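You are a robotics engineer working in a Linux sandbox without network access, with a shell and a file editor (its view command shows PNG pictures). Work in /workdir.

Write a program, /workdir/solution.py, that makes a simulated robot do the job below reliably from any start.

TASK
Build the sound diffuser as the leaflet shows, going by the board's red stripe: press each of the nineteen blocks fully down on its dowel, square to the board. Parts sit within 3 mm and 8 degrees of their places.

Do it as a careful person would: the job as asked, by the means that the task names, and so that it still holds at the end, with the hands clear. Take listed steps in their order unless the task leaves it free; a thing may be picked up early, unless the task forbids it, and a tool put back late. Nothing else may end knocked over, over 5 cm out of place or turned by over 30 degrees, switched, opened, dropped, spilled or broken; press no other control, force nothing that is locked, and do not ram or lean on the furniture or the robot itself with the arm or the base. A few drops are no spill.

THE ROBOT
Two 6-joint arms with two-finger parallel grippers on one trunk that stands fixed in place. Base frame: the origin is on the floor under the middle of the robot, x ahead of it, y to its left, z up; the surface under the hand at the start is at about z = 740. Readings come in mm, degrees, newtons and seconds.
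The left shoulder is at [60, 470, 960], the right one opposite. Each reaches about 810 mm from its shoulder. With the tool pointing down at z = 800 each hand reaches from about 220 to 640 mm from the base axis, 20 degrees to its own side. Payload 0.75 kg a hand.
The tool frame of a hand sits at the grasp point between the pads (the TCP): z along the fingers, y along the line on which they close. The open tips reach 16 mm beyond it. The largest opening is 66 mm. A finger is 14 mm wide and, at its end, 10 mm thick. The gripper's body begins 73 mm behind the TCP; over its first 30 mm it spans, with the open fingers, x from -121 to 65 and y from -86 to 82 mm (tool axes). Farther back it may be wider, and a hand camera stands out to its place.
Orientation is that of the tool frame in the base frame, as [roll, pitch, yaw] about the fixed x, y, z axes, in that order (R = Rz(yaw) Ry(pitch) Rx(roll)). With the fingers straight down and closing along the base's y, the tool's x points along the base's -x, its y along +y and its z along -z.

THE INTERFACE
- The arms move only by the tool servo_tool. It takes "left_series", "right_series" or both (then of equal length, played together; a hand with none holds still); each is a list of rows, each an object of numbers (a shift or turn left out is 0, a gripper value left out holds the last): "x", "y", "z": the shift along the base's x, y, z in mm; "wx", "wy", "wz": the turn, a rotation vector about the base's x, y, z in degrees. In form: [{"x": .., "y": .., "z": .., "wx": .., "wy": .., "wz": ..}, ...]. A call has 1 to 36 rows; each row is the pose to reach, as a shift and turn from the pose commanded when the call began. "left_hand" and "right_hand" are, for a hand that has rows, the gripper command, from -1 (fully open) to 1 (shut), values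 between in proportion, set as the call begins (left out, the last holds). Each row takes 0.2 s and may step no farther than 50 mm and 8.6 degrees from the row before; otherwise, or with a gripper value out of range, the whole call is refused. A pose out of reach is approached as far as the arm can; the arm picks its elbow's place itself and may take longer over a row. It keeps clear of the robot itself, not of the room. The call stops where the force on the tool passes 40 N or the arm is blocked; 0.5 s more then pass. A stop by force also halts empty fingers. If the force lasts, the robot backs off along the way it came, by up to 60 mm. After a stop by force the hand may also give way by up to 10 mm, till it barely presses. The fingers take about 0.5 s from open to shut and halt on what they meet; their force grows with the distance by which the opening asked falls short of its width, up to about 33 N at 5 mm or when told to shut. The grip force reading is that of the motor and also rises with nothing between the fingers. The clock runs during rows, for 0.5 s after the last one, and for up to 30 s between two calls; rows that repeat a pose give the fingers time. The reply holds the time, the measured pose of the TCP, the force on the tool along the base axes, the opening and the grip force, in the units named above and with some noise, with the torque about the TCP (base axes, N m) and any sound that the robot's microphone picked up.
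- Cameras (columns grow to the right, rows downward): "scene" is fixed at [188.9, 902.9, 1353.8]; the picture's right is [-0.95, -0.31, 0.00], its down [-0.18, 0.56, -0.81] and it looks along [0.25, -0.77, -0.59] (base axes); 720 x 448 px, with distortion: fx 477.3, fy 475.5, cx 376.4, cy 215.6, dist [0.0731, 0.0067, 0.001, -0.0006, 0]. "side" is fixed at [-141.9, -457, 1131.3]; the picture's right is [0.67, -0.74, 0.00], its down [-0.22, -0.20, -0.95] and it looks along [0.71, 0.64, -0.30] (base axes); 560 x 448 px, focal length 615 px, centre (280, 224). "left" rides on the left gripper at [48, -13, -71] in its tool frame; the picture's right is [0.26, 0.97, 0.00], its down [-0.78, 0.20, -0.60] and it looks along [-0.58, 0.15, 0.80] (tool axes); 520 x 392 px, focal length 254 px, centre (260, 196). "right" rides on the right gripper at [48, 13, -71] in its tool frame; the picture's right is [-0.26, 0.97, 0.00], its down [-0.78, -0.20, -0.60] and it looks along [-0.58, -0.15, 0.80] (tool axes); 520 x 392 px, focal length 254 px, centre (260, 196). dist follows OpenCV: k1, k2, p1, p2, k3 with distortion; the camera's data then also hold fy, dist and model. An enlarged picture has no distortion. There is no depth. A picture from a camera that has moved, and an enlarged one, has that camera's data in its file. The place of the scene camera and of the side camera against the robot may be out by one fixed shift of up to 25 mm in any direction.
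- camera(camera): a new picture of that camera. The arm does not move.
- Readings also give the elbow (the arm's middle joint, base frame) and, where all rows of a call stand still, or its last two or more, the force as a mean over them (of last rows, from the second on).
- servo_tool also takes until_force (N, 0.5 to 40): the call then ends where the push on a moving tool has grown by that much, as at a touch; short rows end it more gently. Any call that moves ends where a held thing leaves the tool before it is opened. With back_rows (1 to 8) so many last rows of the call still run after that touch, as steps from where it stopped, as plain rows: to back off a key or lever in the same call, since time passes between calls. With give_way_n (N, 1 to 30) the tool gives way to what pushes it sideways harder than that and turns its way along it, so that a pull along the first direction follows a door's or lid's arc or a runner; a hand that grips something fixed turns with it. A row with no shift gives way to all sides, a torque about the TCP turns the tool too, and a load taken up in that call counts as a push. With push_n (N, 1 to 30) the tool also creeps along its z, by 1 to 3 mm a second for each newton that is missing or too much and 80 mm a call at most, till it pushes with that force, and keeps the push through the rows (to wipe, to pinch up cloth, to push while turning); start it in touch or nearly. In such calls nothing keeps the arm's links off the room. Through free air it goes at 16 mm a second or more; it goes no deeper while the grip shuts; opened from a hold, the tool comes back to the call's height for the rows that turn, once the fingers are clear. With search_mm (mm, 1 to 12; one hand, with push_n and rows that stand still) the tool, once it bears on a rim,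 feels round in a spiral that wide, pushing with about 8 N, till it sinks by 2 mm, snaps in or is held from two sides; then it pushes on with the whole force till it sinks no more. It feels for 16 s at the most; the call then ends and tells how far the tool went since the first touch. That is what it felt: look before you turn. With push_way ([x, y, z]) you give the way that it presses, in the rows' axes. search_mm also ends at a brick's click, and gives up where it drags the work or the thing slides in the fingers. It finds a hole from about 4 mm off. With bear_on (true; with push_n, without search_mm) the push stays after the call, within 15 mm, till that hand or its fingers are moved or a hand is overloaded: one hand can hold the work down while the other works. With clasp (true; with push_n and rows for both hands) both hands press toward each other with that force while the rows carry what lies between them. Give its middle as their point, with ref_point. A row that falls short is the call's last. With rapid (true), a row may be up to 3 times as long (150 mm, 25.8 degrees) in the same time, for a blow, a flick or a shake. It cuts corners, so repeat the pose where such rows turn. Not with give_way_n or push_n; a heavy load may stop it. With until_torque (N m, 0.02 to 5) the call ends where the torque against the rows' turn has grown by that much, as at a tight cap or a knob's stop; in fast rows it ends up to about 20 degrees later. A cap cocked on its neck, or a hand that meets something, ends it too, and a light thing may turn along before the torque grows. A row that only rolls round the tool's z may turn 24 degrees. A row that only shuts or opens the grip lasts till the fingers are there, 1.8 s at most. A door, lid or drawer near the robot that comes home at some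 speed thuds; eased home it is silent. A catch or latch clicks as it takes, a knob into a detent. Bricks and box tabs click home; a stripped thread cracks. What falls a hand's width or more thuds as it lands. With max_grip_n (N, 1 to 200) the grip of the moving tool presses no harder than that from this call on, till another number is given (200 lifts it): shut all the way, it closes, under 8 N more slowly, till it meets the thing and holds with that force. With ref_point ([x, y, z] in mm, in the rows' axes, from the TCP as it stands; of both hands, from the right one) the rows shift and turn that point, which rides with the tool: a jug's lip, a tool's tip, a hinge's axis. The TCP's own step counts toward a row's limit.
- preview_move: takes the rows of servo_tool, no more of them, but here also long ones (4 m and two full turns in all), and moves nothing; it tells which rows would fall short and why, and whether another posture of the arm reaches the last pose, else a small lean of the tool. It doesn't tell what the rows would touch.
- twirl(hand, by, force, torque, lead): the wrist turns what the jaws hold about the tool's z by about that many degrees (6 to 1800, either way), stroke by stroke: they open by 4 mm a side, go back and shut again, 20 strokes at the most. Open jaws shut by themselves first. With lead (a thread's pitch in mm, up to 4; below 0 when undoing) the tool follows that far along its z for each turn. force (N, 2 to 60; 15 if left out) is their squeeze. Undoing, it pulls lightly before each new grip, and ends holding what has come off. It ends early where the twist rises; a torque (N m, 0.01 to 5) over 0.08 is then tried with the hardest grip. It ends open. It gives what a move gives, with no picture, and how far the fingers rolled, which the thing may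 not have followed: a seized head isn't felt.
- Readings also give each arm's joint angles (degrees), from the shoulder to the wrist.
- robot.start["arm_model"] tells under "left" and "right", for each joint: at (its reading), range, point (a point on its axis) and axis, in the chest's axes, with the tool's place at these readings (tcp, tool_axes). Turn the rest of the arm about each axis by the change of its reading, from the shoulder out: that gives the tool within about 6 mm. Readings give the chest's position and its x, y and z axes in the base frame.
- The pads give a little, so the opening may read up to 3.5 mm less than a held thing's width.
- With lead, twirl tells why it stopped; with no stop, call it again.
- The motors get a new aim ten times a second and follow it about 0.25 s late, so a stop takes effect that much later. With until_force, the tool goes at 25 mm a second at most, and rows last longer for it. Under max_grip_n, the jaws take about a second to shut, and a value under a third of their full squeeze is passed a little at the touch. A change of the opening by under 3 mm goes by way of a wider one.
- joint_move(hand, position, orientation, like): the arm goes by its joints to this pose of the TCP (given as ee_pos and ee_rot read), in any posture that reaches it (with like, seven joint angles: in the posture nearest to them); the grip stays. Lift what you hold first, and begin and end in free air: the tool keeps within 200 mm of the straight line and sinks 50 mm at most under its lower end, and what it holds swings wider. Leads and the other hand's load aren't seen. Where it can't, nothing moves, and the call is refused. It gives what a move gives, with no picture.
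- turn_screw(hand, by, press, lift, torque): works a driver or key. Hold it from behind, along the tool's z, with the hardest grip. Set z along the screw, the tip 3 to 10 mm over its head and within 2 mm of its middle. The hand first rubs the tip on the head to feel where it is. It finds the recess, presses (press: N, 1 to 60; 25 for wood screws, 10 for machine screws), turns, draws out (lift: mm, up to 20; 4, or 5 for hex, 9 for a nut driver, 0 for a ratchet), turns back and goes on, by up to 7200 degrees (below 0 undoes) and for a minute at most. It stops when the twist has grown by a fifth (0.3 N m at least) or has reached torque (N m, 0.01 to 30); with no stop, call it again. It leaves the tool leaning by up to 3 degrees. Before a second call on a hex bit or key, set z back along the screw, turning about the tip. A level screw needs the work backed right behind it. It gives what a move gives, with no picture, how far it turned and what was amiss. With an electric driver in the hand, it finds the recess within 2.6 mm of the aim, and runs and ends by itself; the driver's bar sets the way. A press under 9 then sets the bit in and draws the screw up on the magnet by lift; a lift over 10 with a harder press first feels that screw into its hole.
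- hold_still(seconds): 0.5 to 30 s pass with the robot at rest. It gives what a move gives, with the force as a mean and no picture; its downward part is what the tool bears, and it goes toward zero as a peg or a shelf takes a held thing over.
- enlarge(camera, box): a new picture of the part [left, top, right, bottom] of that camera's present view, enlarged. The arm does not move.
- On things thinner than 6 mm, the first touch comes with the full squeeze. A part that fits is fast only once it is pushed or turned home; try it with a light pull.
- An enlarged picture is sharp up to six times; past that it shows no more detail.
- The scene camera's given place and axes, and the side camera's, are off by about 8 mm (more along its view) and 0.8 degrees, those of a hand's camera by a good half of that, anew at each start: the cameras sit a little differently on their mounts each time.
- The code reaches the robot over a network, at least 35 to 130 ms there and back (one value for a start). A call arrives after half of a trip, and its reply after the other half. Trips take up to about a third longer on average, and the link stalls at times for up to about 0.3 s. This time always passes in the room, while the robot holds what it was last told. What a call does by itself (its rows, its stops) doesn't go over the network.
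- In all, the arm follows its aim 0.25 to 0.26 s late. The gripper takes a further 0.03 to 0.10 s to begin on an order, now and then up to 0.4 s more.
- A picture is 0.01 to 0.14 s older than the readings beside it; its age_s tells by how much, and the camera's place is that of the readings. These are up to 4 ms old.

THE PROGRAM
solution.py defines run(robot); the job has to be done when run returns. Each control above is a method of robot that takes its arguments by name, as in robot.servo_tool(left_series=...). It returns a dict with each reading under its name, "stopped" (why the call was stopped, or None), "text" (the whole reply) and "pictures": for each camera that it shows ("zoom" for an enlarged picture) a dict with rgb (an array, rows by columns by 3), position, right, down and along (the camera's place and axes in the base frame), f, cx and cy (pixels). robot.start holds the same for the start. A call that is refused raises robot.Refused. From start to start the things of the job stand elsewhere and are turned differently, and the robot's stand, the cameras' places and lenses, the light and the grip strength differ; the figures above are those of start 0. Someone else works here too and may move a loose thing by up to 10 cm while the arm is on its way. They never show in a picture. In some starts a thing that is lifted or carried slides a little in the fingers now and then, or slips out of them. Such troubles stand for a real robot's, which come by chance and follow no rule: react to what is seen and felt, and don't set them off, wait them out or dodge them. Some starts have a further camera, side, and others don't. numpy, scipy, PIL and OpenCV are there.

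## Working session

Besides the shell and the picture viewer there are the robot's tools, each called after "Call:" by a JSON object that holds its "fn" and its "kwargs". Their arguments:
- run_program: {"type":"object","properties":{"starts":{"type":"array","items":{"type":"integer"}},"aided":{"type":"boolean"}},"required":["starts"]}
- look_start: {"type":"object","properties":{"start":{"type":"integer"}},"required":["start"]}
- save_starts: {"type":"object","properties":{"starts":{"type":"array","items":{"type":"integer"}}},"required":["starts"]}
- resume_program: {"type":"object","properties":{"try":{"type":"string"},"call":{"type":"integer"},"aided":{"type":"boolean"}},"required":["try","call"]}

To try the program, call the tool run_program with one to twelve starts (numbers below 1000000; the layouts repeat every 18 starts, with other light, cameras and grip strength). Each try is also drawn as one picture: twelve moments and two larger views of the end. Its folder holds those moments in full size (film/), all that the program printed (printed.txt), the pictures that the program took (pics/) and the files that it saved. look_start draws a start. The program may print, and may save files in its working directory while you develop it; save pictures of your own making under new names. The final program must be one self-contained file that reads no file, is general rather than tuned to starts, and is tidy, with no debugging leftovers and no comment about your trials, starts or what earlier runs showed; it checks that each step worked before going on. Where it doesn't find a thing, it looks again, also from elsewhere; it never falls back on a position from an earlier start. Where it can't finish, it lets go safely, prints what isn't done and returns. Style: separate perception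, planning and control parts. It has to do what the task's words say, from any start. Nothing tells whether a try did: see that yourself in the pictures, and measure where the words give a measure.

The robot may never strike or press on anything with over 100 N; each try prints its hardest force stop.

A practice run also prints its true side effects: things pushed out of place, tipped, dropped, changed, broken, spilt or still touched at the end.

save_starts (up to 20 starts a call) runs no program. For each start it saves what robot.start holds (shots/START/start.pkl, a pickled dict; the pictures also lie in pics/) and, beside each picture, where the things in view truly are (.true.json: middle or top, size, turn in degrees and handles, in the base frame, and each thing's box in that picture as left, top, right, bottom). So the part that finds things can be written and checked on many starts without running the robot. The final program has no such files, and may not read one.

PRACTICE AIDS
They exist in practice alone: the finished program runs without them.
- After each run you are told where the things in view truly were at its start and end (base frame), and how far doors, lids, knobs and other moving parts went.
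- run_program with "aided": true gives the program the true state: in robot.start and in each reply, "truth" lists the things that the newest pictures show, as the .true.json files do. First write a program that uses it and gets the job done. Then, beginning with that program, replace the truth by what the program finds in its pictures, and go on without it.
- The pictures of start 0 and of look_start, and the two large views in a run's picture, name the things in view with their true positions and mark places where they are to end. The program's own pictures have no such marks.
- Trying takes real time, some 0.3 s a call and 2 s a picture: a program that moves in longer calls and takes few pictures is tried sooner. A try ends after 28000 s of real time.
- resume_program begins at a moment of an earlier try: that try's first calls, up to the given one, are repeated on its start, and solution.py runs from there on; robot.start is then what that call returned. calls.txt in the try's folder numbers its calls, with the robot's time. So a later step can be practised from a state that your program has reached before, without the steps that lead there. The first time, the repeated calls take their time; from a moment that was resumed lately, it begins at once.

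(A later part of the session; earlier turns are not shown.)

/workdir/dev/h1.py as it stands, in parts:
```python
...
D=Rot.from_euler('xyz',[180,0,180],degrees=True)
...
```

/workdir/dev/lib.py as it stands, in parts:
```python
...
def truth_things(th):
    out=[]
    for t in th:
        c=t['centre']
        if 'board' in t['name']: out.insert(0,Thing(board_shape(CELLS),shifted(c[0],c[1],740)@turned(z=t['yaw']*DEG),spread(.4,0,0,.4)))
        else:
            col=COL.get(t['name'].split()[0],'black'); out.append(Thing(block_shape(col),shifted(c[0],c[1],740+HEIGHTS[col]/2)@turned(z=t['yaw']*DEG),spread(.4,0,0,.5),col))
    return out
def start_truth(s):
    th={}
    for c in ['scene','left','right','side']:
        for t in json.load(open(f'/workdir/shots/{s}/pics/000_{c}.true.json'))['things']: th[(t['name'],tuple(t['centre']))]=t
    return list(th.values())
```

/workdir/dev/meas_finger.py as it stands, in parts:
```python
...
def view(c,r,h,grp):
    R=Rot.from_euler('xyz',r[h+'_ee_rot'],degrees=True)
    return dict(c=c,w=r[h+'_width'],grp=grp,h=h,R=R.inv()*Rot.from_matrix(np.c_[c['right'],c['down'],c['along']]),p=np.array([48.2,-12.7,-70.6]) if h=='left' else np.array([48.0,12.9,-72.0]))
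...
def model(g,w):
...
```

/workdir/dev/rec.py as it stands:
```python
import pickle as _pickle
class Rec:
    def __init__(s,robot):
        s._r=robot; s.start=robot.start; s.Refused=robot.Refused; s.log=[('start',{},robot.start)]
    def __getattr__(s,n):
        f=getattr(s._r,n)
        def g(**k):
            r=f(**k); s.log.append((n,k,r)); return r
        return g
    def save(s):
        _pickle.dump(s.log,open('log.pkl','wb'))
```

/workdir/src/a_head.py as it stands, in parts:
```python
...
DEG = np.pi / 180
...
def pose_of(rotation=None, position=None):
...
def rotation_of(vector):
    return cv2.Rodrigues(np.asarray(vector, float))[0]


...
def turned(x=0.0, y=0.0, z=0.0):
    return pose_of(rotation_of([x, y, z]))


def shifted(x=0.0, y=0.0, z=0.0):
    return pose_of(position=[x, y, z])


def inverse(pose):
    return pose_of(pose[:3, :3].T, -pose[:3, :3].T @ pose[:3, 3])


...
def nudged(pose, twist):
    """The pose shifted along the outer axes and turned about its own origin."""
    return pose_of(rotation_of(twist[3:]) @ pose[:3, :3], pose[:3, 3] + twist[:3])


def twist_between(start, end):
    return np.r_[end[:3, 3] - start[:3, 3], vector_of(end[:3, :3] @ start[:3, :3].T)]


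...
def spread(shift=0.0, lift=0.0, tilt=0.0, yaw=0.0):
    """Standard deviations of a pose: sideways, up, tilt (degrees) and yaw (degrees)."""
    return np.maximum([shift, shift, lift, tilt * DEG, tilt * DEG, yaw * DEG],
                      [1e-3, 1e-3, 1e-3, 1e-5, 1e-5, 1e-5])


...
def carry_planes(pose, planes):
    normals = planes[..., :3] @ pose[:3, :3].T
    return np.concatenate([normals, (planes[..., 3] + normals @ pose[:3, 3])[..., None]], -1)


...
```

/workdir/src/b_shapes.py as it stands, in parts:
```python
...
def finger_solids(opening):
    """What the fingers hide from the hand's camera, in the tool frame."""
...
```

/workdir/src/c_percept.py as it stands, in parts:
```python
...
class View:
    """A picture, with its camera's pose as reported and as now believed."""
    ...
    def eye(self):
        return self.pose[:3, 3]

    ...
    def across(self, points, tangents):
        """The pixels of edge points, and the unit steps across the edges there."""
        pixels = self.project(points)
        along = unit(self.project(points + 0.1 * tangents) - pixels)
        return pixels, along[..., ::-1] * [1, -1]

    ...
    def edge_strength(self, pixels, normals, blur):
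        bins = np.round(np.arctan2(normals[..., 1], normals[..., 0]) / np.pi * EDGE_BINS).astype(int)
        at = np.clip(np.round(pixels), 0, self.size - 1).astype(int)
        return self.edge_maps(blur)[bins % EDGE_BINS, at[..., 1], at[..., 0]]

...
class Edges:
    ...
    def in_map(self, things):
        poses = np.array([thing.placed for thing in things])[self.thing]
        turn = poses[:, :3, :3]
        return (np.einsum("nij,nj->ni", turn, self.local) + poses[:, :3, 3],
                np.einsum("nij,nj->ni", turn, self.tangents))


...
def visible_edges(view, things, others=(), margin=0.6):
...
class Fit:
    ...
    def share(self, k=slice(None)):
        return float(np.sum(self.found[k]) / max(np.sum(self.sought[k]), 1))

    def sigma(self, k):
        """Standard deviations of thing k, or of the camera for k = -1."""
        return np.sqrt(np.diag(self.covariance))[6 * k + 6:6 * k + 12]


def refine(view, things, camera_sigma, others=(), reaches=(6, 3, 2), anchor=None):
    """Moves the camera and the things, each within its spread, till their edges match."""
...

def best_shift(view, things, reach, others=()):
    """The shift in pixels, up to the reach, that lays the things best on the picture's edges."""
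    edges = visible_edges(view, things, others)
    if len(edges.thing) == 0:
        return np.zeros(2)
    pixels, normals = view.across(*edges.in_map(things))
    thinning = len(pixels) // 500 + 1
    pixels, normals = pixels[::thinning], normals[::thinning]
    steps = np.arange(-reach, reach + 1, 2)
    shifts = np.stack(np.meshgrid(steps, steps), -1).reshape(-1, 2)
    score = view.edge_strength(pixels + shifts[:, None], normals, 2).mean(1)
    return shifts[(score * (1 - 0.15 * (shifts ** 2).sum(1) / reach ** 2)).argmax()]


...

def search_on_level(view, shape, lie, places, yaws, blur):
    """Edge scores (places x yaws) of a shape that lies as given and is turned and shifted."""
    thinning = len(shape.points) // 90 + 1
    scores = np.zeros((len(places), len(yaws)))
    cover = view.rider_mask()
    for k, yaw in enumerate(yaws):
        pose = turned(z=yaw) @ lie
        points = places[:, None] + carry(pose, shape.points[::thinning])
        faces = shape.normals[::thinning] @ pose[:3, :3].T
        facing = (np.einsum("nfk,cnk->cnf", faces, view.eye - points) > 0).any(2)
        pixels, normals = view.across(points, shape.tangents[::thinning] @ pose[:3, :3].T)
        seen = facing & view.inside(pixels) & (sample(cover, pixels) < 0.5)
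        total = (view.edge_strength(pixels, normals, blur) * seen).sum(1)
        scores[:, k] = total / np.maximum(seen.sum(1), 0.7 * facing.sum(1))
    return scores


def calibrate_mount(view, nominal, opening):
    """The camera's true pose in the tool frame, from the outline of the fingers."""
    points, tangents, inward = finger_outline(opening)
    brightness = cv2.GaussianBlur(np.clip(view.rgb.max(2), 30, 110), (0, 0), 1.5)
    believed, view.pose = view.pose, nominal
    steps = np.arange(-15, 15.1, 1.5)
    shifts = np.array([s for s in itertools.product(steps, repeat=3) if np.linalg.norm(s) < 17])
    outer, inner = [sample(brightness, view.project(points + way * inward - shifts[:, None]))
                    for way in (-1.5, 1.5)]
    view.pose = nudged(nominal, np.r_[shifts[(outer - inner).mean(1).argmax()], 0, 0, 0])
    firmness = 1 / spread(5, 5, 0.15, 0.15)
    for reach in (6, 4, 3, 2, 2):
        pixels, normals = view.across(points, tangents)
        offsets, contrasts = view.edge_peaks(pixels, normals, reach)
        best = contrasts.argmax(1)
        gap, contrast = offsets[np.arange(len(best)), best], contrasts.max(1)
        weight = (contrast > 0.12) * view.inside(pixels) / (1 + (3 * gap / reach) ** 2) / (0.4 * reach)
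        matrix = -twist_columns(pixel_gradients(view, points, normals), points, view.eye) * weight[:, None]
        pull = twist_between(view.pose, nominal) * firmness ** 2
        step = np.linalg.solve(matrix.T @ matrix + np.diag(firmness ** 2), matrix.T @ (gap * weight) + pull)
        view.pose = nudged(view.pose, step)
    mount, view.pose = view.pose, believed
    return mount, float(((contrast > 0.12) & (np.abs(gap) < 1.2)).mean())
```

View /workdir/v/t.png

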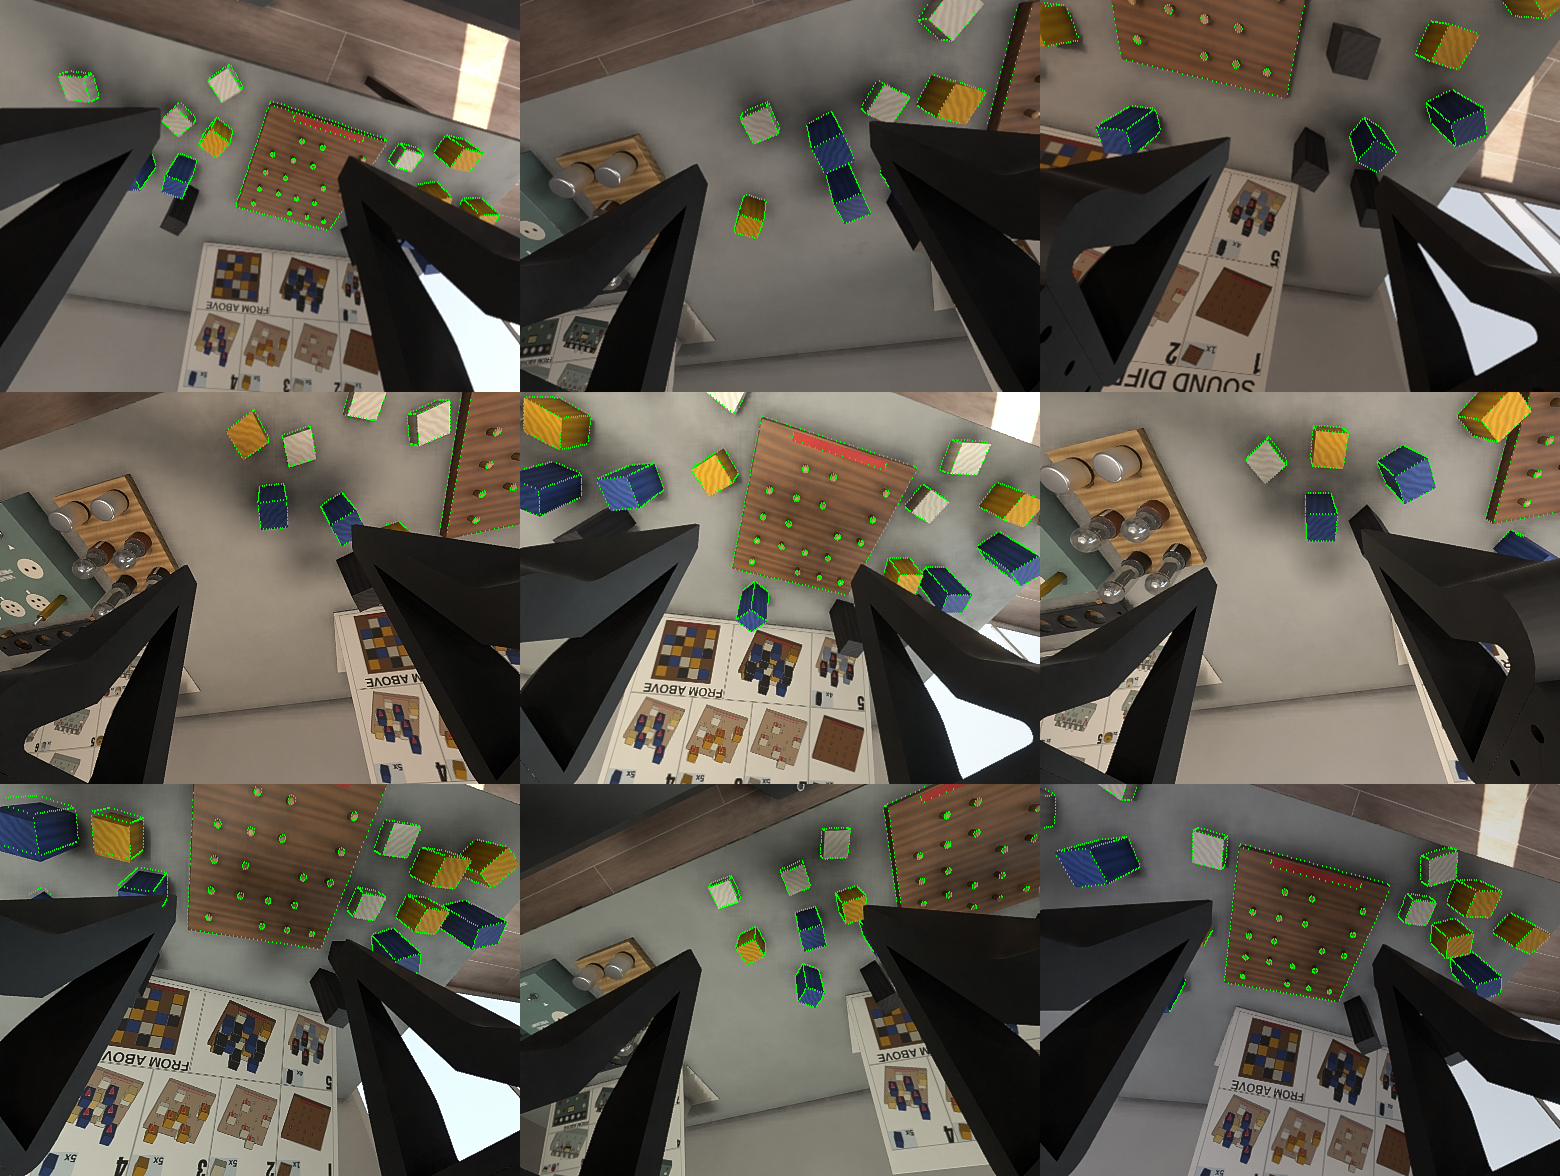

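```bash
cd /workdir; cat > src/e_kin.py <<'E'

# ======================================================================================
# Planning: the arm's kinematics
# ======================================================================================

TOOL_DOWN = turned(y=np.pi)


class Chain:
    """An arm of six joints: turn, shoulder, elbow, and a roll-bend-roll wrist."""

    def __init__(self, model, chest):
        shoulder, elbow, wrist = (np.array(model["point"][k]) for k in (1, 3, 5))
        self.shoulder = shoulder + chest
        self.upper = np.linalg.norm(elbow - shoulder)
        self.fore = np.linalg.norm(wrist - elbow)
        self.hand = np.linalg.norm(np.array(model["tcp"]) - wrist)
        forearm = (wrist - elbow) / self.fore
        bend = np.arccos(forearm @ (elbow - shoulder) / self.upper)
        self.crank = model["at"][3] * DEG - bend
        self.limits = np.array([model["range"][k] for k in (0, 1, 3, 4, 5, 6)]) * DEG

    def frames(self, joints):
        """The frame at each joint after its turn, and the tool's."""
        elbow = self.upper * np.array([np.sin(self.crank), 0, np.cos(self.crank)])
        links = [self.shoulder, np.zeros(3), elbow, np.zeros(3), [0, 0, self.fore], np.zeros(3)]
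        pose, frames = np.eye(4), []
        for link, axis, angle in zip(links, (2, 1, 1, 2, 1, 2), joints):
            pose = pose @ pose_of(rotation_of(np.eye(3)[axis] * angle), link)
            frames.append(pose)
        return frames + [pose @ shifted(z=self.hand)]

    def forward(self, joints):
        return self.frames(joints)[-1]

    def jacobian(self, joints):
        """The tool's twist for a small turn of each joint."""
        *frames, tool = self.frames(joints)
        axes = np.array([frame[:3, axis] for frame, axis in zip(frames, (2, 1, 1, 2, 1, 2))])
        arms = tool[:3, 3] - np.array([frame[:3, 3] for frame in frames])
        return np.c_[np.cross(axes, arms), axes].T

    def wrist(self, tool):
        return tool[:3, 3] - self.hand * tool[:3, 2] - self.shoulder

    def joints(self, tool):
        """The elbow-up joint angles for a tool pose; the arm is stretched if it is too far."""
        x, y, z = self.wrist(tool)
        a, b = self.upper, self.fore
        bend = np.arccos(np.clip((x * x + y * y + z * z - a * a - b * b) / (2 * a * b), -1, 1))
        upper = np.arctan2(np.hypot(x, y), z) - np.arctan2(b * np.sin(bend), a + b * np.cos(bend))
        turn = np.arctan2(y, x)
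        r = (rotation_of([0, 0, turn]) @ rotation_of([0, upper + bend, 0])).T @ tool[:3, :3]
        return np.array([turn, upper - self.crank, bend + self.crank, np.arctan2(r[1, 2], r[0, 2]),
                         np.arccos(np.clip(r[2, 2], -1, 1)), np.arctan2(r[2, 1], -r[2, 0])])

    def slack(self, tool):
        """By about how many mm the pose lies inside the range that the arm works well in."""
        joints = self.joints(tool)
        stretch = self.upper + self.fore - 12 - np.linalg.norm(self.wrist(tool))
        room = min((joints - self.limits[:, 0]).min(), (self.limits[:, 1] - joints).min()) - 8 * DEG
        return min(stretch, 300 * room, 300 * (joints[4] - 22 * DEG), 300 * (75 * DEG - abs(joints[3])))

E
python3 - <<'E'
s=open('/workdir/src/c_percept.py').read()
a=s.index('def best_shift');b=s.index('def search_on_level')
s=s[:a]+'''def best_shift(view, things, reach, blur, others=()):
    """The shift in pixels that lays the things best on the picture's edges, and its score."""
    edges = visible_edges(view, things, others)
    if len(edges.thing) == 0:
        return np.zeros(2), 0.0
    pixels, normals = view.across(*edges.in_map(things))
    thinning = len(pixels) // 400 + 1
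    pixels, normals = pixels[::thinning], normals[::thinning]
    steps = np.arange(-(reach // blur), reach // blur + 1) * blur
    shifts = np.stack(np.meshgrid(steps, steps), -1).reshape(-1, 2)
    scores = view.edge_strength(pixels + shifts[:, None], normals, blur).mean(1)
    scores *= 1 - 0.1 * (shifts ** 2).sum(1) / reach ** 2
    return shifts[scores.argmax()], scores.max()


def aim_camera(view, things, doubt, others=()):
    """Turns the believed camera, by up to so many degrees, till the known things match."""
    start, tries = view.pose, []
    blur = 2 if doubt < 4 else 3
    for roll in np.arange(-(doubt // 2), doubt // 2 + 1) * 1.5 * DEG:
        view.pose = start @ turned(z=roll)
        shift, score = best_shift(view, things, int(doubt * DEG * view.f), blur, others)
        tries.append((score - 0.1 * abs(roll), view.pose @ turned(x=shift[1] / view.f, y=-shift[0] / view.f)))
    view.pose = max(tries, key=lambda entry: entry[0])[1]


'''+s[b:]
s=s.replace("spread(5, 5, 0.15, 0.15)","spread(5, 5, 0.4, 0.4)")
open('/workdir/src/c_percept.py','w').write(s)
E
cat > dev/e3.py <<'E'
def toolpose(r,h): return pose_of(Rotation.from_euler('xyz',r[h+'_ee_rot'],degrees=True).as_matrix(),r[h+'_ee_pos'])
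class A:
    def __init__(s,robot,h):
        s.robot=robot;s.h=h;s.ch=Chain(robot.start['arm_model'][h],np.array([0,0,960.]));s.cmd=toolpose(robot.start,h)
    def go(s,T):
        s.r=s.robot.joint_move(hand=s.h,position=T[:3,3].tolist(),orientation=Rotation.from_matrix(T[:3,:3]).as_euler('xyz',degrees=True).tolist());s.cmd=T
        s.robot.log[-1][1]['cmd']=T
    def goq(s,q):
        q0=s.ch.joints(s.cmd);T=s.ch.forward(q);n=int(max(abs(q-q0).max()/(5*DEG),np.linalg.norm((T-s.cmd)[:3,3])/30,abs(q-q0).sum()/(8*DEG)))+1
        P=[s.ch.forward(q0+(q-q0)*i/n) for i in range(1,n+1)]
        while P:
            rows=[dict(zip(['x','y','z','wx','wy','wz'],map(float,twist_between(s.cmd,p)/[1,1,1,DEG,DEG,DEG]))) for p in P[:18]]
            s.r=s.robot.servo_tool(**{s.h+'_series':rows});s.cmd=P[:18][-1];P=P[18:]
            s.robot.log[-1][1]['cmd']=s.cmd
def main(robot):
    rng=np.random.default_rng(1)
    b=np.array([t for t in robot.start['truth'] if 'board' in t['name']][0]['centre'])
    L=A(robot,'left');R=A(robot,'right')
    R.go(shifted(330,-400,1020)@TOOL_DOWN)
    L.go(shifted(330,400,1020)@TOOL_DOWN)
    for a,n,lo,hi in ((R,10,[300,-200,900],[450,-30,930]),(L,26,[290,-30,890],[b[0]+40,480,930])):
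        while n:
            T=shifted(*rng.uniform(lo,hi))@turned(z=rng.uniform(-110,110)*DEG)@turned(y=rng.uniform(-25,15)*DEG)@TOOL_DOWN
            if a.ch.slack(T)<0 or abs(a.ch.joints(T)[5])>150*DEG: continue
            n-=1
            a.goq(a.ch.joints(T)); robot.camera(camera=a.h)
            if n%5==0:
                q=a.ch.joints(T)
                for sg in (1,-1):
                    a.goq(q+sg*2.5*DEG);a.goq(q);robot.camera(camera=a.h)
        if a is R: R.go(shifted(330,-400,1020)@TOOL_DOWN)
def run(robot):
    robot=Rec(robot)
    try: main(robot)
    finally: robot.save()
    print('\n'*3000)
E
cat src/a_head.py src/e_kin.py dev/rec.py dev/e3.py > solution.py
```

```text
(no output)
```

Call:
{"fn": "run_program", "kwargs": {"starts": [3,8], "aided": true}}

```text
start 3: the program ran to its end; ended at 237 s after 146 calls; force stops 0; side effects: none; picture: runs/006_start3/film.png
truly, at the start (base frame, mm): diffuser board middle [371.0, 133.0, 755.0], turned -88.0 degrees; short diffuser block middle [392.0, 275.0, 752.0], turned -88.0 degrees; short diffuser block middle [314.0, -108.0, 752.0], turned -89.0 degrees; short diffuser block middle [309.0, 272.0, 752.0], turned -173.0 degrees; short diffuser block middle [296.0, -215.0, 752.0], turned -2.0 degrees; short diffuser block middle [289.0, -43.0, 752.0], turned 162.0 degrees; medium diffuser block middle [307.0, 394.0, 765.0], turned -21.0 degrees; medium diffuser block middle [385.0, 355.0, 765.0], turned -85.0 degrees; medium diffuser block middle [387.0, -211.0, 765.0], turned -83.0 degrees; medium diffuser block middle [325.0, 337.0, 765.0], turned -83.0 degrees; medium diffuser block middle [378.0, -39.0, 765.0], turned -92.0 degrees; long diffuser block middle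 [492.0, -143.0, 777.0], turned 47.0 degrees; long diffuser block middle [433.0, -11.0, 777.0], turned -87.0 degrees; long diffuser block middle [380.0, 423.0, 777.0], turned 27.0 degrees; long diffuser block middle [386.0, -110.0, 777.0], turned -94.0 degrees; long diffuser block middle [444.0, 341.0, 777.0], turned -58.0 degrees
truly, at the end (base frame, mm): diffuser board middle [371.0, 133.0, 755.0], turned -88.0 degrees; short diffuser block middle [392.0, 275.0, 752.0], turned -88.0 degrees; short diffuser block middle [314.0, -108.0, 752.0], turned -89.0 degrees; short diffuser block middle [309.0, 272.0, 752.0], turned -173.0 degrees; short diffuser block middle [296.0, -215.0, 752.0], turned -2.0 degrees; short diffuser block middle [289.0, -43.0, 752.0], turned 162.0 degrees; medium diffuser block middle [307.0, 394.0, 765.0], turned -21.0 degrees; medium diffuser block middle [385.0, 355.0, 765.0], turned -85.0 degrees; medium diffuser block middle [387.0, -211.0, 765.0], turned -83.0 degrees; medium diffuser block middle [325.0, 337.0, 765.0], turned -83.0 degrees; medium diffuser block middle [378.0, -39.0, 765.0], turned -92.0 degrees; long diffuser block middle [492.0, -143.0, 777.0], turned 47.0 degrees; long diffuser block middle [433.0, -11.0, 777.0], turned -87.0 degrees; long diffuser block middle [380.0, 423.0, 777.0], turned 27.0 degrees; long diffuser block middle [386.0, -110.0, 777.0], turned -94.0 degrees; long diffuser block middle [444.0, 341.0, 777.0], turned -58.0 degrees

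start 8: the program ran to its end; ended at 235 s after 148 calls; force stops 0; side effects: none; picture: runs/006_start8/film.png
truly, at the start (base frame, mm): diffuser board middle [503.0, 131.0, 755.0], turned -86.0 degrees; short diffuser block middle [446.0, 303.0, 752.0], turned -76.0 degrees; short diffuser block middle [355.0, -61.0, 752.0], turned -93.0 degrees; short diffuser block middle [345.0, 248.0, 752.0], turned -88.0 degrees; short diffuser block middle [363.0, -173.0, 752.0], turned -89.0 degrees; short diffuser block middle [339.0, 7.0, 752.0], turned 40.0 degrees; medium diffuser block middle [322.0, 447.0, 765.0], turned 21.0 degrees; medium diffuser block middle [407.0, 360.0, 765.0], turned -74.0 degrees; medium diffuser block middle [438.0, -183.0, 765.0], turned 70.0 degrees; medium diffuser block middle [339.0, 332.0, 765.0], turned -87.0 degrees; medium diffuser block middle [425.0, -39.0, 765.0], turned 132.0 degrees; long diffuser block middle [573.0, -174.0, 777.0], turned -4.0 degrees; long diffuser block middle [534.0, -51.0, 777.0], turned -171.0 degrees; long diffuser block middle [415.0, 429.0, 777.0], turned 65.0 degrees; long diffuser block middle [423.0, -101.0, 777.0], turned -78.0 degrees; long diffuser block middle [596.0, 387.0, 777.0], turned 158.0 degrees
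truly, at the end (base frame, mm): diffuser board middle [503.0, 131.0, 755.0], turned -86.0 degrees; short diffuser block middle [446.0, 303.0, 752.0], turned -76.0 degrees; short diffuser block middle [355.0, -61.0, 752.0], turned -93.0 degrees; short diffuser block middle [345.0, 248.0, 752.0], turned -88.0 degrees; short diffuser block middle [363.0, -173.0, 752.0], turned -89.0 degrees; short diffuser block middle [339.0, 7.0, 752.0], turned 40.0 degrees; medium diffuser block middle [322.0, 447.0, 765.0], turned 21.0 degrees; medium diffuser block middle [407.0, 360.0, 765.0], turned -74.0 degrees; medium diffuser block middle [438.0, -183.0, 765.0], turned 70.0 degrees; medium diffuser block middle [339.0, 332.0, 765.0], turned -87.0 degrees; medium diffuser block middle [425.0, -39.0, 765.0], turned 132.0 degrees; long diffuser block middle [573.0, -174.0, 777.0], turned -4.0 degrees; long diffuser block middle [534.0, -51.0, 777.0], turned -171.0 degrees; long diffuser block middle [415.0, 429.0, 777.0], turned 65.0 degrees; long diffuser block middle [423.0, -101.0, 777.0], turned -78.0 degrees; long diffuser block middle [596.0, 387.0, 777.0], turned 158.0 degrees
```

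```bash
cd /workdir; cat > dev/t2.py <<'E'
exec(open('dev/lib.py').read())
out={}
for s in (3,8):
    L=pickle.load(open(f'runs/006_start{s}/log.pkl','rb'));r0=L[0][2];M={};ch={}
    for h in ('left','right'):
        v=View(r0['pictures'][h]);nom=inverse(toolpose(r0,h))@v.reported
        m,q=calibrate_mount(v,nom,r0[h+'_width']);M[h]=(nom,m);ch[h]=Chain(r0['arm_model'][h],np.array([0,0,960.]))
        print(s,h,twist_between(nom,m)/[1,1,1,DEG,DEG,DEG],q)
    th=truth_things(start_truth(s));D=[]
    for t in th: t.sigma=t.sigma*.3
    for i,(n,k,r) in enumerate(L[1:]):
        if n!='camera': last=r;cmd=k['cmd'];continue
        h=k['camera'];v=View(r['pictures'][h]);nom,m=M[h];T=toolpose(last,h)
        v.riders=carry_planes(inverse(m),finger_solids(last[h+'_width']));v.pose=T@m
        aim_camera(v,th,9)
        f=refine(v,th,spread(10,10,3,3),reaches=(12,8,5,3,2))
        E=twist_between(T,v.pose@inverse(m))/[1,1,1,DEG,DEG,DEG]
        q=ch[h].joints(T)
        D.append(dict(h=h,T=T,true=v.pose@inverse(m),q=q,share=f.share(),sig=f.sigma(-1),cmd=cmd,r=last))
        if s==3: print(h[0],(q/DEG).round(0),E.round(1),(ch[h].joints(v.pose@inverse(m))-q)/DEG,round(f.share(),2),f.sought.sum())
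    out[s]=D
pickle.dump(out,open('dev/err.pkl','wb'))
E
python3 dev/t2.py
```

```text
3 left [-7.76  4.64  3.2   0.02 -0.24  0.88] 0.6025641025641025
3 right [-2.76 -0.7  -0.24 -0.71 -0.44  0.07] 0.8653846153846154
r [ 50.  34.  72.  10.  67. -52.] [-1.3  1.6  0.9  1.   0.2 -6.2] [ 0.24 -1.08  1.85  0.13 -2.44  6.17] 0.9 1031
r [ 60.  26.  88. -22.  54.  61.] [-5.7  4.5 -0.8  3.3  1.2 -5.6] [ 0.37 -0.11  0.16  1.32 -0.6   6.07] 0.91 519
r [ 44.  26.  86.   5.  58. -22.] [-2.4  1.1  0.7  1.5  0.5 -6.3] [ 0.23 -0.91  1.53  0.27 -1.84  6.4 ] 0.88 467
r [ 50.  23.  91. -13.  75. 119.] [-3.8  5.9 -2.8  2.8 -0.6 -6.2] [-0.05 -0.31  0.65  2.09 -1.72  5.77] 0.89 199
r [ 47.  32.  74. -12.  83. -56.] [-2.5  0.7 -1.   1.9 -2.1 -5.5] [ 0.09 -1.43  2.44  0.39 -2.7   6.15] 0.89 859
r [ 47.  33.  74. -11.  83. -56.] [-2.4  0.8 -0.3  1.9 -2.4 -5.4] [ 0.13 -1.58  2.57  0.28 -2.88  6.18] 0.89 791
r [ 47.  31.  74. -12.  82. -57.] [-2.7  0.8 -0.8  1.9 -2.1 -5.5] [ 0.16 -1.43  2.43  0.27 -2.65  6.28] 0.88 873
r [ 41.  30.  79.  13.  67. 111.] [-1.1  6.1  2.3  1.8  1.1 -6.2] [-0.   -0.61  0.93  1.96 -1.94  5.24] 0.82 486
r [ 42.  20.  93.   0.  68. -18.] [-4.1  1.5  0.5  0.9 -0.7 -6.2] [ 0.4  -1.11  1.63  0.27 -1.73  6.48] 0.93 621
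r [ 44.  19.  98. -22.  53.  65.] [-5.   3.6  0.   3.4  0.  -5.4] [ 0.26 -0.61  0.77  1.29 -0.89  5.77] 0.99 120
r [48. 38. 61.  8. 80. 99.] [-3.1  7.   1.6  1.5  1.1 -6. ] [ 0.13 -0.4   0.6   1.77 -1.5   5.68] 0.92 558
r [ 46.  26.  83.   7.  69. 120.] [-1.9  6.6  1.6  2.2  0.8 -6.1] [-0.01 -0.53  0.77  2.   -1.92  5.23] 0.87 435
r [ 46.  26.  84.   7.  69. 121.] [-2.   6.6  1.5  2.1  0.7 -6.1] [-0.01 -0.6   0.89  2.05 -2.03  5.19] 0.89 421
r [ 46.  24.  83.   7.  68. 120.] [-1.9  6.6  1.8  2.3  1.  -6. ] [-0.03 -0.48  0.68  2.05 -1.79  5.16] 0.85 440
l [ -28.    3.  121.   20.   59. -105.] [ 5.4 -2.2  7.   3.   0.7 -1. ] [-1.25  1.42 -2.84  1.9   3.74 -0.18] 0.86 198
l [ -28.    5.  121.   20.   59. -105.] [ 5.9 -3.7  7.6  3.5  0.7 -0.9] [-1.65  1.7  -3.24  2.14  4.34 -0.7 ] 0.84 200
l [ -28.    4.  120.   20.   59. -105.] [ 4.6 -4.   7.9  3.6  0.5 -1. ] [-1.87  1.53 -3.05  2.37  4.3  -0.93] 0.88 204
l [ -20.  -12.  132.    7.   63. -106.] [ 5.  -2.5  8.7  3.3  1.4 -1. ] [-2.11  1.89 -3.4   2.48  4.33 -1.8 ] 0.97 145
l [ -59.   45.   50.   -8.   84. -107.] [ 3.7  1.2  1.8  3.6 -0.8 -0.6] [-0.51  3.23 -6.53  2.57  5.93 -0.75] 0.9 925
l [ -51.   24.   89.  -13.   64. -112.] [ 5.   1.9  2.   3.4  0.1 -1.5] [-0.22  1.86 -3.83  2.63  4.65 -0.62] 0.89 868
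l [-46.   6. 111.   1.  63. -30.] [-1.4  4.7  4.7  4.1  0.1 -1.2] [-1.18  0.73 -1.83  2.93  4.24 -1.13] 0.84 749
l [-27.  -8. 128. -12.  61. -93.] [ 2.9  0.1  5.2  3.1  1.3 -1.7] [-1.22  1.64 -3.11  2.77  3.9  -1.51] 0.85 445
l [-26.  -8. 129. -12.  61. -93.] [ 2.9 -0.2  5.7  3.   1.3 -1.7] [-1.28  1.54 -3.09  2.76  3.88 -1.58] 0.85 409
l [-27. -10. 128. -12.  60. -93.] [ 2.3 -0.3  5.1  3.4  1.5 -1.6] [-1.45  1.79 -3.26  3.    4.16 -1.93] 0.84 455
l [-51.  35.  67.   2.  87.  12.] [-0.3  7.7  6.4  4.6 -0.7 -0.5] [-0.83  0.81 -2.15  3.31  4.49 -0.7 ] 0.87 725
l [-17. -17. 143.  -3.  43.  14.] [-6.9  2.6  4.3  3.4  1.9 -1.5] [-2.16 -0.38 -1.11  4.02  4.28 -3.11] 0.86 653
l [-47.  31.  78. -14.  66.  66.] [ 0.9 12.7  0.7  4.3 -0.3 -1.4] [-0.13  0.24 -1.14  3.64  3.85 -0.68] 0.91 624
l [-57.  41.  56.  -2.  87. -30.] [-1.   5.5  4.   4.3 -0.8 -0.5] [-0.88  1.54 -3.38  2.93  5.05 -0.78] 0.86 654
l [-39.  19.  93.  -7.  73. -65.] [ 1.1  0.2  4.7  3.8  0.8 -1.2] [-1.05  1.77 -3.67  2.67  4.87 -1.29] 0.9 543
l [-39.  19.  94.  -7.  72. -65.] [ 1.1 -0.3  5.3  3.7  0.8 -1.2] [-1.09  1.68 -3.63  2.6   4.79 -1.33] 0.91 529
l [-39.  17.  93.  -7.  72. -66.] [ 0.6  0.   5.   3.9  0.8 -1.2] [-1.12  1.71 -3.66  2.73  4.89 -1.37] 0.92 558
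l [ -60.   38.   64.   -3.   77. -117.] [ 5.1  0.4  2.6  3.6 -0.8 -0.6] [-0.46  2.62 -5.26  2.61  5.3  -0.51] 0.86 955
l [-55.  15. 104.   7.  64. -95.] [ 3.5 -0.5  4.7  3.7 -0.5 -1. ] [-0.88  1.63 -3.12  2.45  4.34 -0.42] 0.85 630
l [-12.  -5. 126.  -2.  54.  19.] [-6.4  2.9  6.6  3.5  2.  -1.3] [-1.68 -0.28 -1.28  3.58  4.25 -2.18] 0.88 541
l [-59.  29.  82.   3.  58. -13.] [-2.   7.8  1.   4.3 -0.9 -0.8] [-0.89  0.44 -1.21  3.19  4.09 -0.99] 0.88 664
l [-34.   3. 115.  -7.  64. -91.] [ 2.8 -0.6  5.5  3.5  1.  -1.4] [-1.2   1.7  -3.43  2.78  4.43 -1.4 ] 0.87 667
l [-33.   3. 115.  -7.  64. -91.] [ 3.1 -0.8  5.6  3.5  1.  -1.5] [-1.21  1.73 -3.46  2.74  4.39 -1.38] 0.89 617
l [-34.   1. 115.  -8.  64. -91.] [ 2.5 -0.6  5.5  3.5  1.  -1.5] [-1.25  1.67 -3.42  2.85  4.42 -1.44] 0.91 681
l [-34.   8. 108.   5.  64. -78.] [ 1.7 -1.9  6.6  3.8  0.8 -1. ] [-1.53  1.58 -3.32  2.7   4.68 -1.18] 0.92 537
l [-45.   5. 118.  -3.  55.  38.] [-0.8 10.1  4.9  4.3 -0.  -1.4] [-0.7  -0.07 -1.09  3.75  4.16 -1.37] 0.89 1052
l [-54.  21.  92.  19.  60. -67.] [ 0.  -0.4  3.6  3.9 -0.6 -0.1] [-1.21  1.56 -2.89  2.46  4.63 -0.58] 0.93 429
l [ -48.   31.   79.   17.   83. -127.] [ 6.9 -3.5  7.6  3.5 -0.7 -0.3] [-0.77  2.5  -4.95  2.57  4.77  0.08] 0.92 560
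l [-52.  43.  55.   1.  91.   7.] [-0.9  6.3  6.4  4.6 -0.9 -0.3] [-0.94  1.23 -2.99  3.32  4.89 -0.89] 0.78 649
l [-52.  45.  56.   1.  92.   7.] [-0.1  6.1  6.7  4.6 -0.7 -0.3] [-0.84  1.48 -3.44  3.22  5.23 -0.81] 0.79 604
l [-52.  43.  55.   1.  91.   6.] [-1.4  7.2  5.6  4.7 -0.8 -0.2] [-0.92  1.14 -2.69  3.33  4.82 -0.86] 0.8 662
l [ -3.  -9. 130.   3.  57. -47.] [-1.9 -2.8  7.7  2.5  2.5 -0.8] [-2.31  0.55 -2.17  2.51  4.45 -2.47] 0.93 132
l [-50.  21.  88.   4.  85.  15.] [ 1.1  6.2  8.7  4.7 -0.7 -0.9] [-0.99  0.84 -2.24  3.32  4.66 -0.75] 0.85 973
l [-46.  19.  96.   4.  58. -21.] [-3.   3.9  3.4  4.2 -0.  -0.9] [-1.23  0.65 -1.77  3.11  4.29 -1.22] 0.93 346
l [ -48.   30.   83.   16.   86. -141.] [ 9.3 -2.9  8.1  3.5 -0.8 -0.4] [-0.56  2.5  -4.89  2.71  4.65  0.08] 0.91 594
l [  1.  -7. 132.   1.  56. -76.] [ 2.5 -3.5  5.2  2.1  2.4 -0.3] [-2.25  1.36 -2.58  2.27  3.71 -3.15] 0.86 32
l [  2.  -7. 132.   1.  57. -76.] [ 1.9 -3.8  5.9  2.   2.4  0.2] [-2.32  1.17 -2.5   2.17  3.84 -3.63] 0.93 28
l [  1.  -8. 132.   1.  56. -76.] [ 2.2 -4.   2.6  3.3  1.6 -1.2] [-3.26  1.14 -1.71  3.78  2.35 -4.  ] 0.81 32
8 left [-2.96  0.82  4.74  0.62 -0.39 -0.18] 0.9294871794871795
8 right [ 4.51 -2.57 -2.14 -0.48  0.24  0.17] 0.9294871794871795
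```

```bash
cd /workdir; cat > dev/t3.py <<'E'
exec(open('dev/lib.py').read())
from scipy.optimize import least_squares
out=pickle.load(open('dev/err.pkl','rb'))
S=np.array([1,1,1,DEG,DEG,DEG])
for s in (3,8):
  r0=pickle.load(open(f'shots/{s}/start.pkl','rb'))
  for h in ('left','right'):
    ch=Chain(r0['arm_model'][h],np.array([0,0,960.]))
    D=[d for d in out[s] if d['h']==h and d['share']>.7 and d['sig'][:3].max()<.7]
    def pred(x,d):
        q=d['q'];fr=ch.frames(q);J=ch.jacobian(q)
        g=np.array([0,np.sin(q[1]+ch.crank),np.sin(q[1]+q[2]),J[2,3]/200,J[2,4]/200,0])
        dq=x[:6]*DEG+np.array([0,x[18]*g[1]+x[19]*g[2],x[20]*g[2],x[21]*g[3],x[21]*g[4],0])*DEG
        return shifted(*ch.shoulder)@nudged(np.eye(4),x[12:18]*S)@shifted(*-ch.shoulder)@ch.forward(q+dq)@nudged(np.eye(4),x[6:12]*S)
    for name,sg in (('joints',[3]*6+[1e-3]*16),('j+tool',[3]*6+[10,10,10,1e-3,1e-3,1e-3]+[1e-3]*10),('j+tool6+base',[3]*6+[10,10,10,1,1,1]+[10,10,10,1,1,1]+[1e-3]*4),('all',[3]*6+[10,10,10,1,1,1]+[10,10,10,1,1,1]+[1]*4)):
        sg=np.array(sg)
        f=lambda x:np.array([twist_between(pred(x,d),d['true'])/S for d in D])
        r=least_squares(lambda x:np.r_[(f(x)/[.5,.5,.5,.2,.2,.2]).ravel(),x/sg],np.zeros(22),x_scale=sg)
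        print(s,h,len(D),name,np.sqrt((f(r.x)**2).mean(0)),'\n     ',r.x.round(1))
# lag model
for s in (3,8):
    L=pickle.load(open(f'runs/006_start{s}/log.pkl','rb'));r0=L[0][2];h='left';ch=Chain(r0['arm_model'][h],np.array([0,0,960.]))
    prev=None;rows=[]
    for n,k,r in L[1:]:
        if 'cmd' in k and (h+'_series' in k):
            qc=ch.joints(k['cmd']);q=ch.joints(toolpose(r,h))
            if prev is not None:
                tau=ch.jacobian(q).T@np.r_[np.array(r[h+'_contact_force'])/1000,r[h+'_wrist_torque']]
                rows.append(np.r_[qc-prev,qc-q,tau,q])
            prev=qc
    R=np.array(rows)
    for j in range(6):
        mv,lag,tau=R[:,j],R[:,6+j],R[:,12+j];p=mv>2*DEG;m=mv<-2*DEG
        k=np.polyfit(lag,tau,1)
        print(s,j,'lag+ %.2f±%.2f lag- %.2f±%.2f'%(lag[p].mean()/DEG,lag[p].std()/DEG,lag[m].mean()/DEG,lag[m].std()/DEG),'tau+ %.2f±%.2f tau- %.2f±%.2f'%(tau[p].mean(),tau[p].std(),tau[m].mean(),tau[m].std()),'K',k,np.std(tau-np.polyval(k,lag)).round(2))
E
python3 dev/t3.py
```

```text
3 left 35 joints [3.54 4.38 0.96 0.52 0.2  0.3 ] 
      [-0.9  1.2 -2.7  2.7  4.1 -0.8  0.  -0.  -0.  -0.   0.  -0.   0.  -0.   0.   0.  -0.  -0.  -0.  -0.  -0.  -0. ]
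3 left 35 j+tool [1.04 1.37 1.08 0.43 0.19 0.15] 
      [-0.4  1.5 -1.7  2.9  2.9 -0.5  5.  -3.7 -7.4 -0.   0.  -0.   0.  -0.  -0.  -0.  -0.  -0.  -0.  -0.  -0.  -0. ]
3 left 35 j+tool6+base [0.32 0.55 0.4  0.12 0.08 0.12] 
      [-0.6  0.2 -0.1  2.6  2.5 -0.6  4.9 -3.5 -7.  -0.1  0.5 -0.1  6.8 -2.6 -0.4  0.5 -0.3 -0.1 -0.  -0.   0.   0. ]
3 left 35 all [0.33 0.54 0.4  0.12 0.08 0.11] 
      [-0.6  0.6 -0.6  2.5  2.4 -0.6  4.9 -3.5 -7.1 -0.1  0.5 -0.1  6.6 -2.7  0.2  0.5 -0.4 -0.1 -0.1 -0.3  0.5  0. ]
3 right 14 joints [0.74 2.62 0.72 0.58 0.58 0.22] 
      [ 0.1 -0.8  1.2  1.2 -1.8  5.8  0.   0.   0.   0.   0.   0.  -0.   0.  -0.  -0.  -0.   0.  -0.  -0.  -0.   0. ]
3 right 14 j+tool [0.37 0.52 0.58 0.58 0.58 0.19] 
      [ 0.  -0.8  1.   1.2 -1.6  5.7  2.7  0.3  1.7  0.   0.   0.  -0.  -0.  -0.  -0.  -0.   0.   0.   0.   0.   0. ]
3 right 14 j+tool6+base [0.16 0.27 0.37 0.08 0.09 0.11] 
      [-0.5 -0.4 -0.1  1.2 -1.6  4.7  2.7  0.2  1.9  0.6  0.6  0.5 -6.6 -0.1  1.2 -0.3  0.2 -0.1  0.   0.   0.  -0. ]
3 right 14 all [0.15 0.27 0.37 0.07 0.09 0.11] 
      [-0.5 -0.6  0.1  1.2 -1.5  4.7  2.7  0.2  2.4  0.6  0.6  0.5 -6.4  0.2  1.1 -0.3  0.1 -0.1  0.2  0.1 -0.1 -0.2]
8 left 38 joints [1.24 1.93 0.69 0.51 0.54 0.13] 
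      [-0.7  0.4 -0.5  1.3  0.7 -0.7  0.  -0.  -0.  -0.   0.  -0.   0.  -0.  -0.  -0.   0.  -0.  -0.  -0.  -0.  -0. ]
8 left 38 j+tool [1.02 0.64 0.65 0.48 0.54 0.13] 
      [-0.5  0.4 -0.8  1.4  0.9 -0.5  2.7 -0.4  0.7 -0.   0.  -0.   0.  -0.  -0.  -0.   0.  -0.  -0.  -0.  -0.  -0. ]
8 left 38 j+tool6+base [0.59 0.59 0.39 0.12 0.13 0.1 ] 
      [-0.4 -0.4 -0.2  1.5  0.3 -0.4  2.7 -0.   1.5 -0.8  0.4 -0.  -0.  -1.7  0.5  0.3  0.4 -0.  -0.  -0.  -0.  -0. ]
8 left 38 all [0.57 0.6  0.38 0.11 0.12 0.1 ] 
      [-0.4 -0.1 -0.1  1.4  0.3 -0.4  2.7 -0.   1.6 -0.8  0.4 -0.  -0.3 -1.5  1.4  0.3  0.4 -0.  -0.1 -0.1 -0.1 -0. ]
8 right 13 joints [1.07 2.69 1.02 0.36 0.6  0.14] 
      [-0.4 -0.6  1.   1.7 -1.  -4.8  0.   0.   0.   0.  -0.  -0.  -0.  -0.   0.  -0.  -0.  -0.   0.  -0.  -0.   0. ]
8 right 13 j+tool [0.29 0.32 0.88 0.36 0.6  0.14] 
      [-0.4 -0.6  0.7  1.7 -0.9 -4.8  3.   0.4  0.8  0.  -0.  -0.  -0.  -0.   0.  -0.  -0.  -0.   0.   0.   0.  -0. ]
8 right 13 j+tool6+base [0.34 0.26 0.51 0.08 0.12 0.07] 
      [-0.5  0.6  0.1  2.1 -1.4 -4.6  2.9  0.2  2.2  0.7 -0.  -0.5 -3.2 -2.8  7.3 -0.1 -0.2 -0.1  0.   0.  -0.  -0. ]
8 right 13 all [0.3  0.24 0.47 0.08 0.13 0.05] 
      [-0.5 -0.   0.8  2.  -1.3 -4.6  2.9  0.2  2.3  0.7 -0.  -0.5 -2.5 -2.3  5.8 -0.1 -0.1 -0.1  0.5 -0.  -0.7 -0.1]
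3 0 lag+ 0.16±0.11 lag- -0.13±0.13 tau+ -0.04±0.25 tau- 0.07±0.27 K [-18.27   0.03] 0.27
3 1 lag+ -0.15±0.14 lag- -1.46±0.31 tau+ 0.09±1.00 tau- 0.71±0.78 K [-27.37   0.02] 0.89
3 2 lag+ 0.05±0.20 lag- -0.97±0.23 tau+ -2.01±0.99 tau- 2.23±1.16 K [-220.38   -1.66] 1.06
3 3 lag+ 0.23±0.13 lag- -0.19±0.14 tau+ -0.12±0.14 tau- 0.09±0.14 K [-23.18  -0.01] 0.14
3 4 lag+ 0.29±0.21 lag- -0.24±0.21 tau+ 0.87±1.28 tau- -0.97±0.83 K [158.45  -0.12] 1.14
3 5 lag+ 0.21±0.19 lag- -0.21±0.19 tau+ -0.02±0.04 tau- 0.03±0.04 K [-4.15  0.  ] 0.04
8 0 lag+ 0.10±0.16 lag- -0.10±0.13 tau+ -0.04±0.23 tau- -0.04±0.41 K [-23.18   0.02] 0.39
8 1 lag+ -0.28±0.21 lag- -1.70±0.43 tau+ 0.19±1.34 tau- 0.78±1.08 K [-30.67  -0.05] 1.15
8 2 lag+ 0.13±0.23 lag- -0.89±0.32 tau+ -2.34±0.94 tau- 2.57±1.32 K [-233.14   -1.45] 1.34
8 3 lag+ 0.21±0.15 lag- -0.19±0.13 tau+ -0.14±0.16 tau- 0.07±0.17 K [-22.53  -0.03] 0.17
8 4 lag+ 0.27±0.21 lag- -0.32±0.25 tau+ 1.03±1.53 tau- -0.90±1.20 K [121.9    0.14] 1.54
8 5 lag+ 0.17±0.21 lag- -0.20±0.14 tau+ -0.02±0.04 tau- 0.02±0.04 K [-2.63  0.  ] 0.04
```

```bash
cd /workdir; cat > dev/t4.py <<'E'
exec(open('dev/lib.py').read())
rows=[]
for s in (3,8):
  for h in ('left','right'):
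    L=pickle.load(open(f'runs/006_start{s}/log.pkl','rb'));r0=L[0][2];ch=Chain(r0['arm_model'][h],np.array([0,0,960.]))
    prev=None
    for n,k,r in L[1:]:
        if 'cmd' in k and (h+'_series' in k):
            qc=ch.joints(k['cmd']);q=ch.joints(toolpose(r,h))
            if prev is not None: rows.append(np.r_[qc-prev,qc-q,q,s,h=='left',len(k[h+'_series']),ch.jacobian(q)[2]])
            prev=qc
R=np.array(rows)
for j in range(6):
    for nm,sel in (('L3',(R[:,18]==3)&(R[:,19]==1)),('L8',(R[:,18]==8)&(R[:,19]==1)),('R3',(R[:,18]==3)&(R[:,19]==0)),('R8',(R[:,18]==8)&(R[:,19]==0))):
        A=R[sel&(abs(R[:,j])>2*DEG)];sg=np.sign(A[:,j]);g=-A[:,21+j]/400;speed=abs(A[:,j])/A[:,20]/DEG
        X=np.c_[np.ones(len(A)),g,sg,sg*abs(g),sg*speed] if j in (1,2) else np.c_[np.ones(len(A)),g,sg,sg*speed]
        c=np.linalg.lstsq(X,A[:,6+j]/DEG,rcond=1e-3)[0]
        print(j,nm,len(A),c,np.std(X@c-A[:,6+j]/DEG).round(2),g.mean().round(2))
E
python3 dev/t4.py
```

```text
0 L3 60 [ 0.02  0.    0.24 -0.09] 0.11 0.0
0 L8 57 [ 0.   -0.    0.15 -0.05] 0.15 0.0
0 R3 18 [-0.02  0.    0.19 -0.13] 0.12 0.0
0 R8 18 [ 0.03  0.    0.24 -0.16] 0.07 0.0
1 L3 63 [-0.03 -0.87  0.09  0.66  0.01] 0.13 0.96
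1 L8 63 [ 0.23 -1.16 -0.15  0.68  0.18] 0.17 1.1
1 R3 19 [-0.19 -0.78  1.17 -0.44  0.18] 0.12 1.2
1 R8 19 [-0.12 -0.82  0.88 -0.13  0.13] 0.14 1.2
2 L3 64 [-0.05 -0.64  0.6  -0.31  0.07] 0.21 0.66
2 L8 65 [-0.2  -0.27  0.5  -0.39  0.19] 0.25 0.7
2 R3 24 [-0.32 -0.05 -1.05  1.97  0.05] 0.21 0.71
2 R8 24 [-0.28 -0.25 -0.19  0.68  0.02] 0.22 0.71
3 L3 58 [ 0.01 -0.78  0.13  0.08] 0.12 -0.0
3 L8 58 [-0.01 -1.05  0.09  0.09] 0.12 -0.01
3 R3 21 [ 0.01 -0.78  0.18 -0.03] 0.15 0.01
3 R8 21 [-0.02 -1.    0.17  0.01] 0.11 0.01
4 L3 60 [ 0.   -0.82  0.26 -0.02] 0.2 -0.02
4 L8 59 [-0.03 -0.37  0.12  0.17] 0.22 -0.0
4 R3 22 [-0.05 -0.67  0.1   0.05] 0.21 -0.0
4 R8 22 [0.05 0.51 0.18 0.11] 0.21 -0.0
5 L3 60 [0.   0.   0.12 0.03] 0.18 0.0
5 L8 63 [-0.02 -0.    0.19 -0.  ] 0.18 0.0
5 R3 24 [-0.01 -0.    0.14  0.02] 0.18 -0.0
5 R8 24 [0.07 0.   0.13 0.03] 0.11 0.0
```

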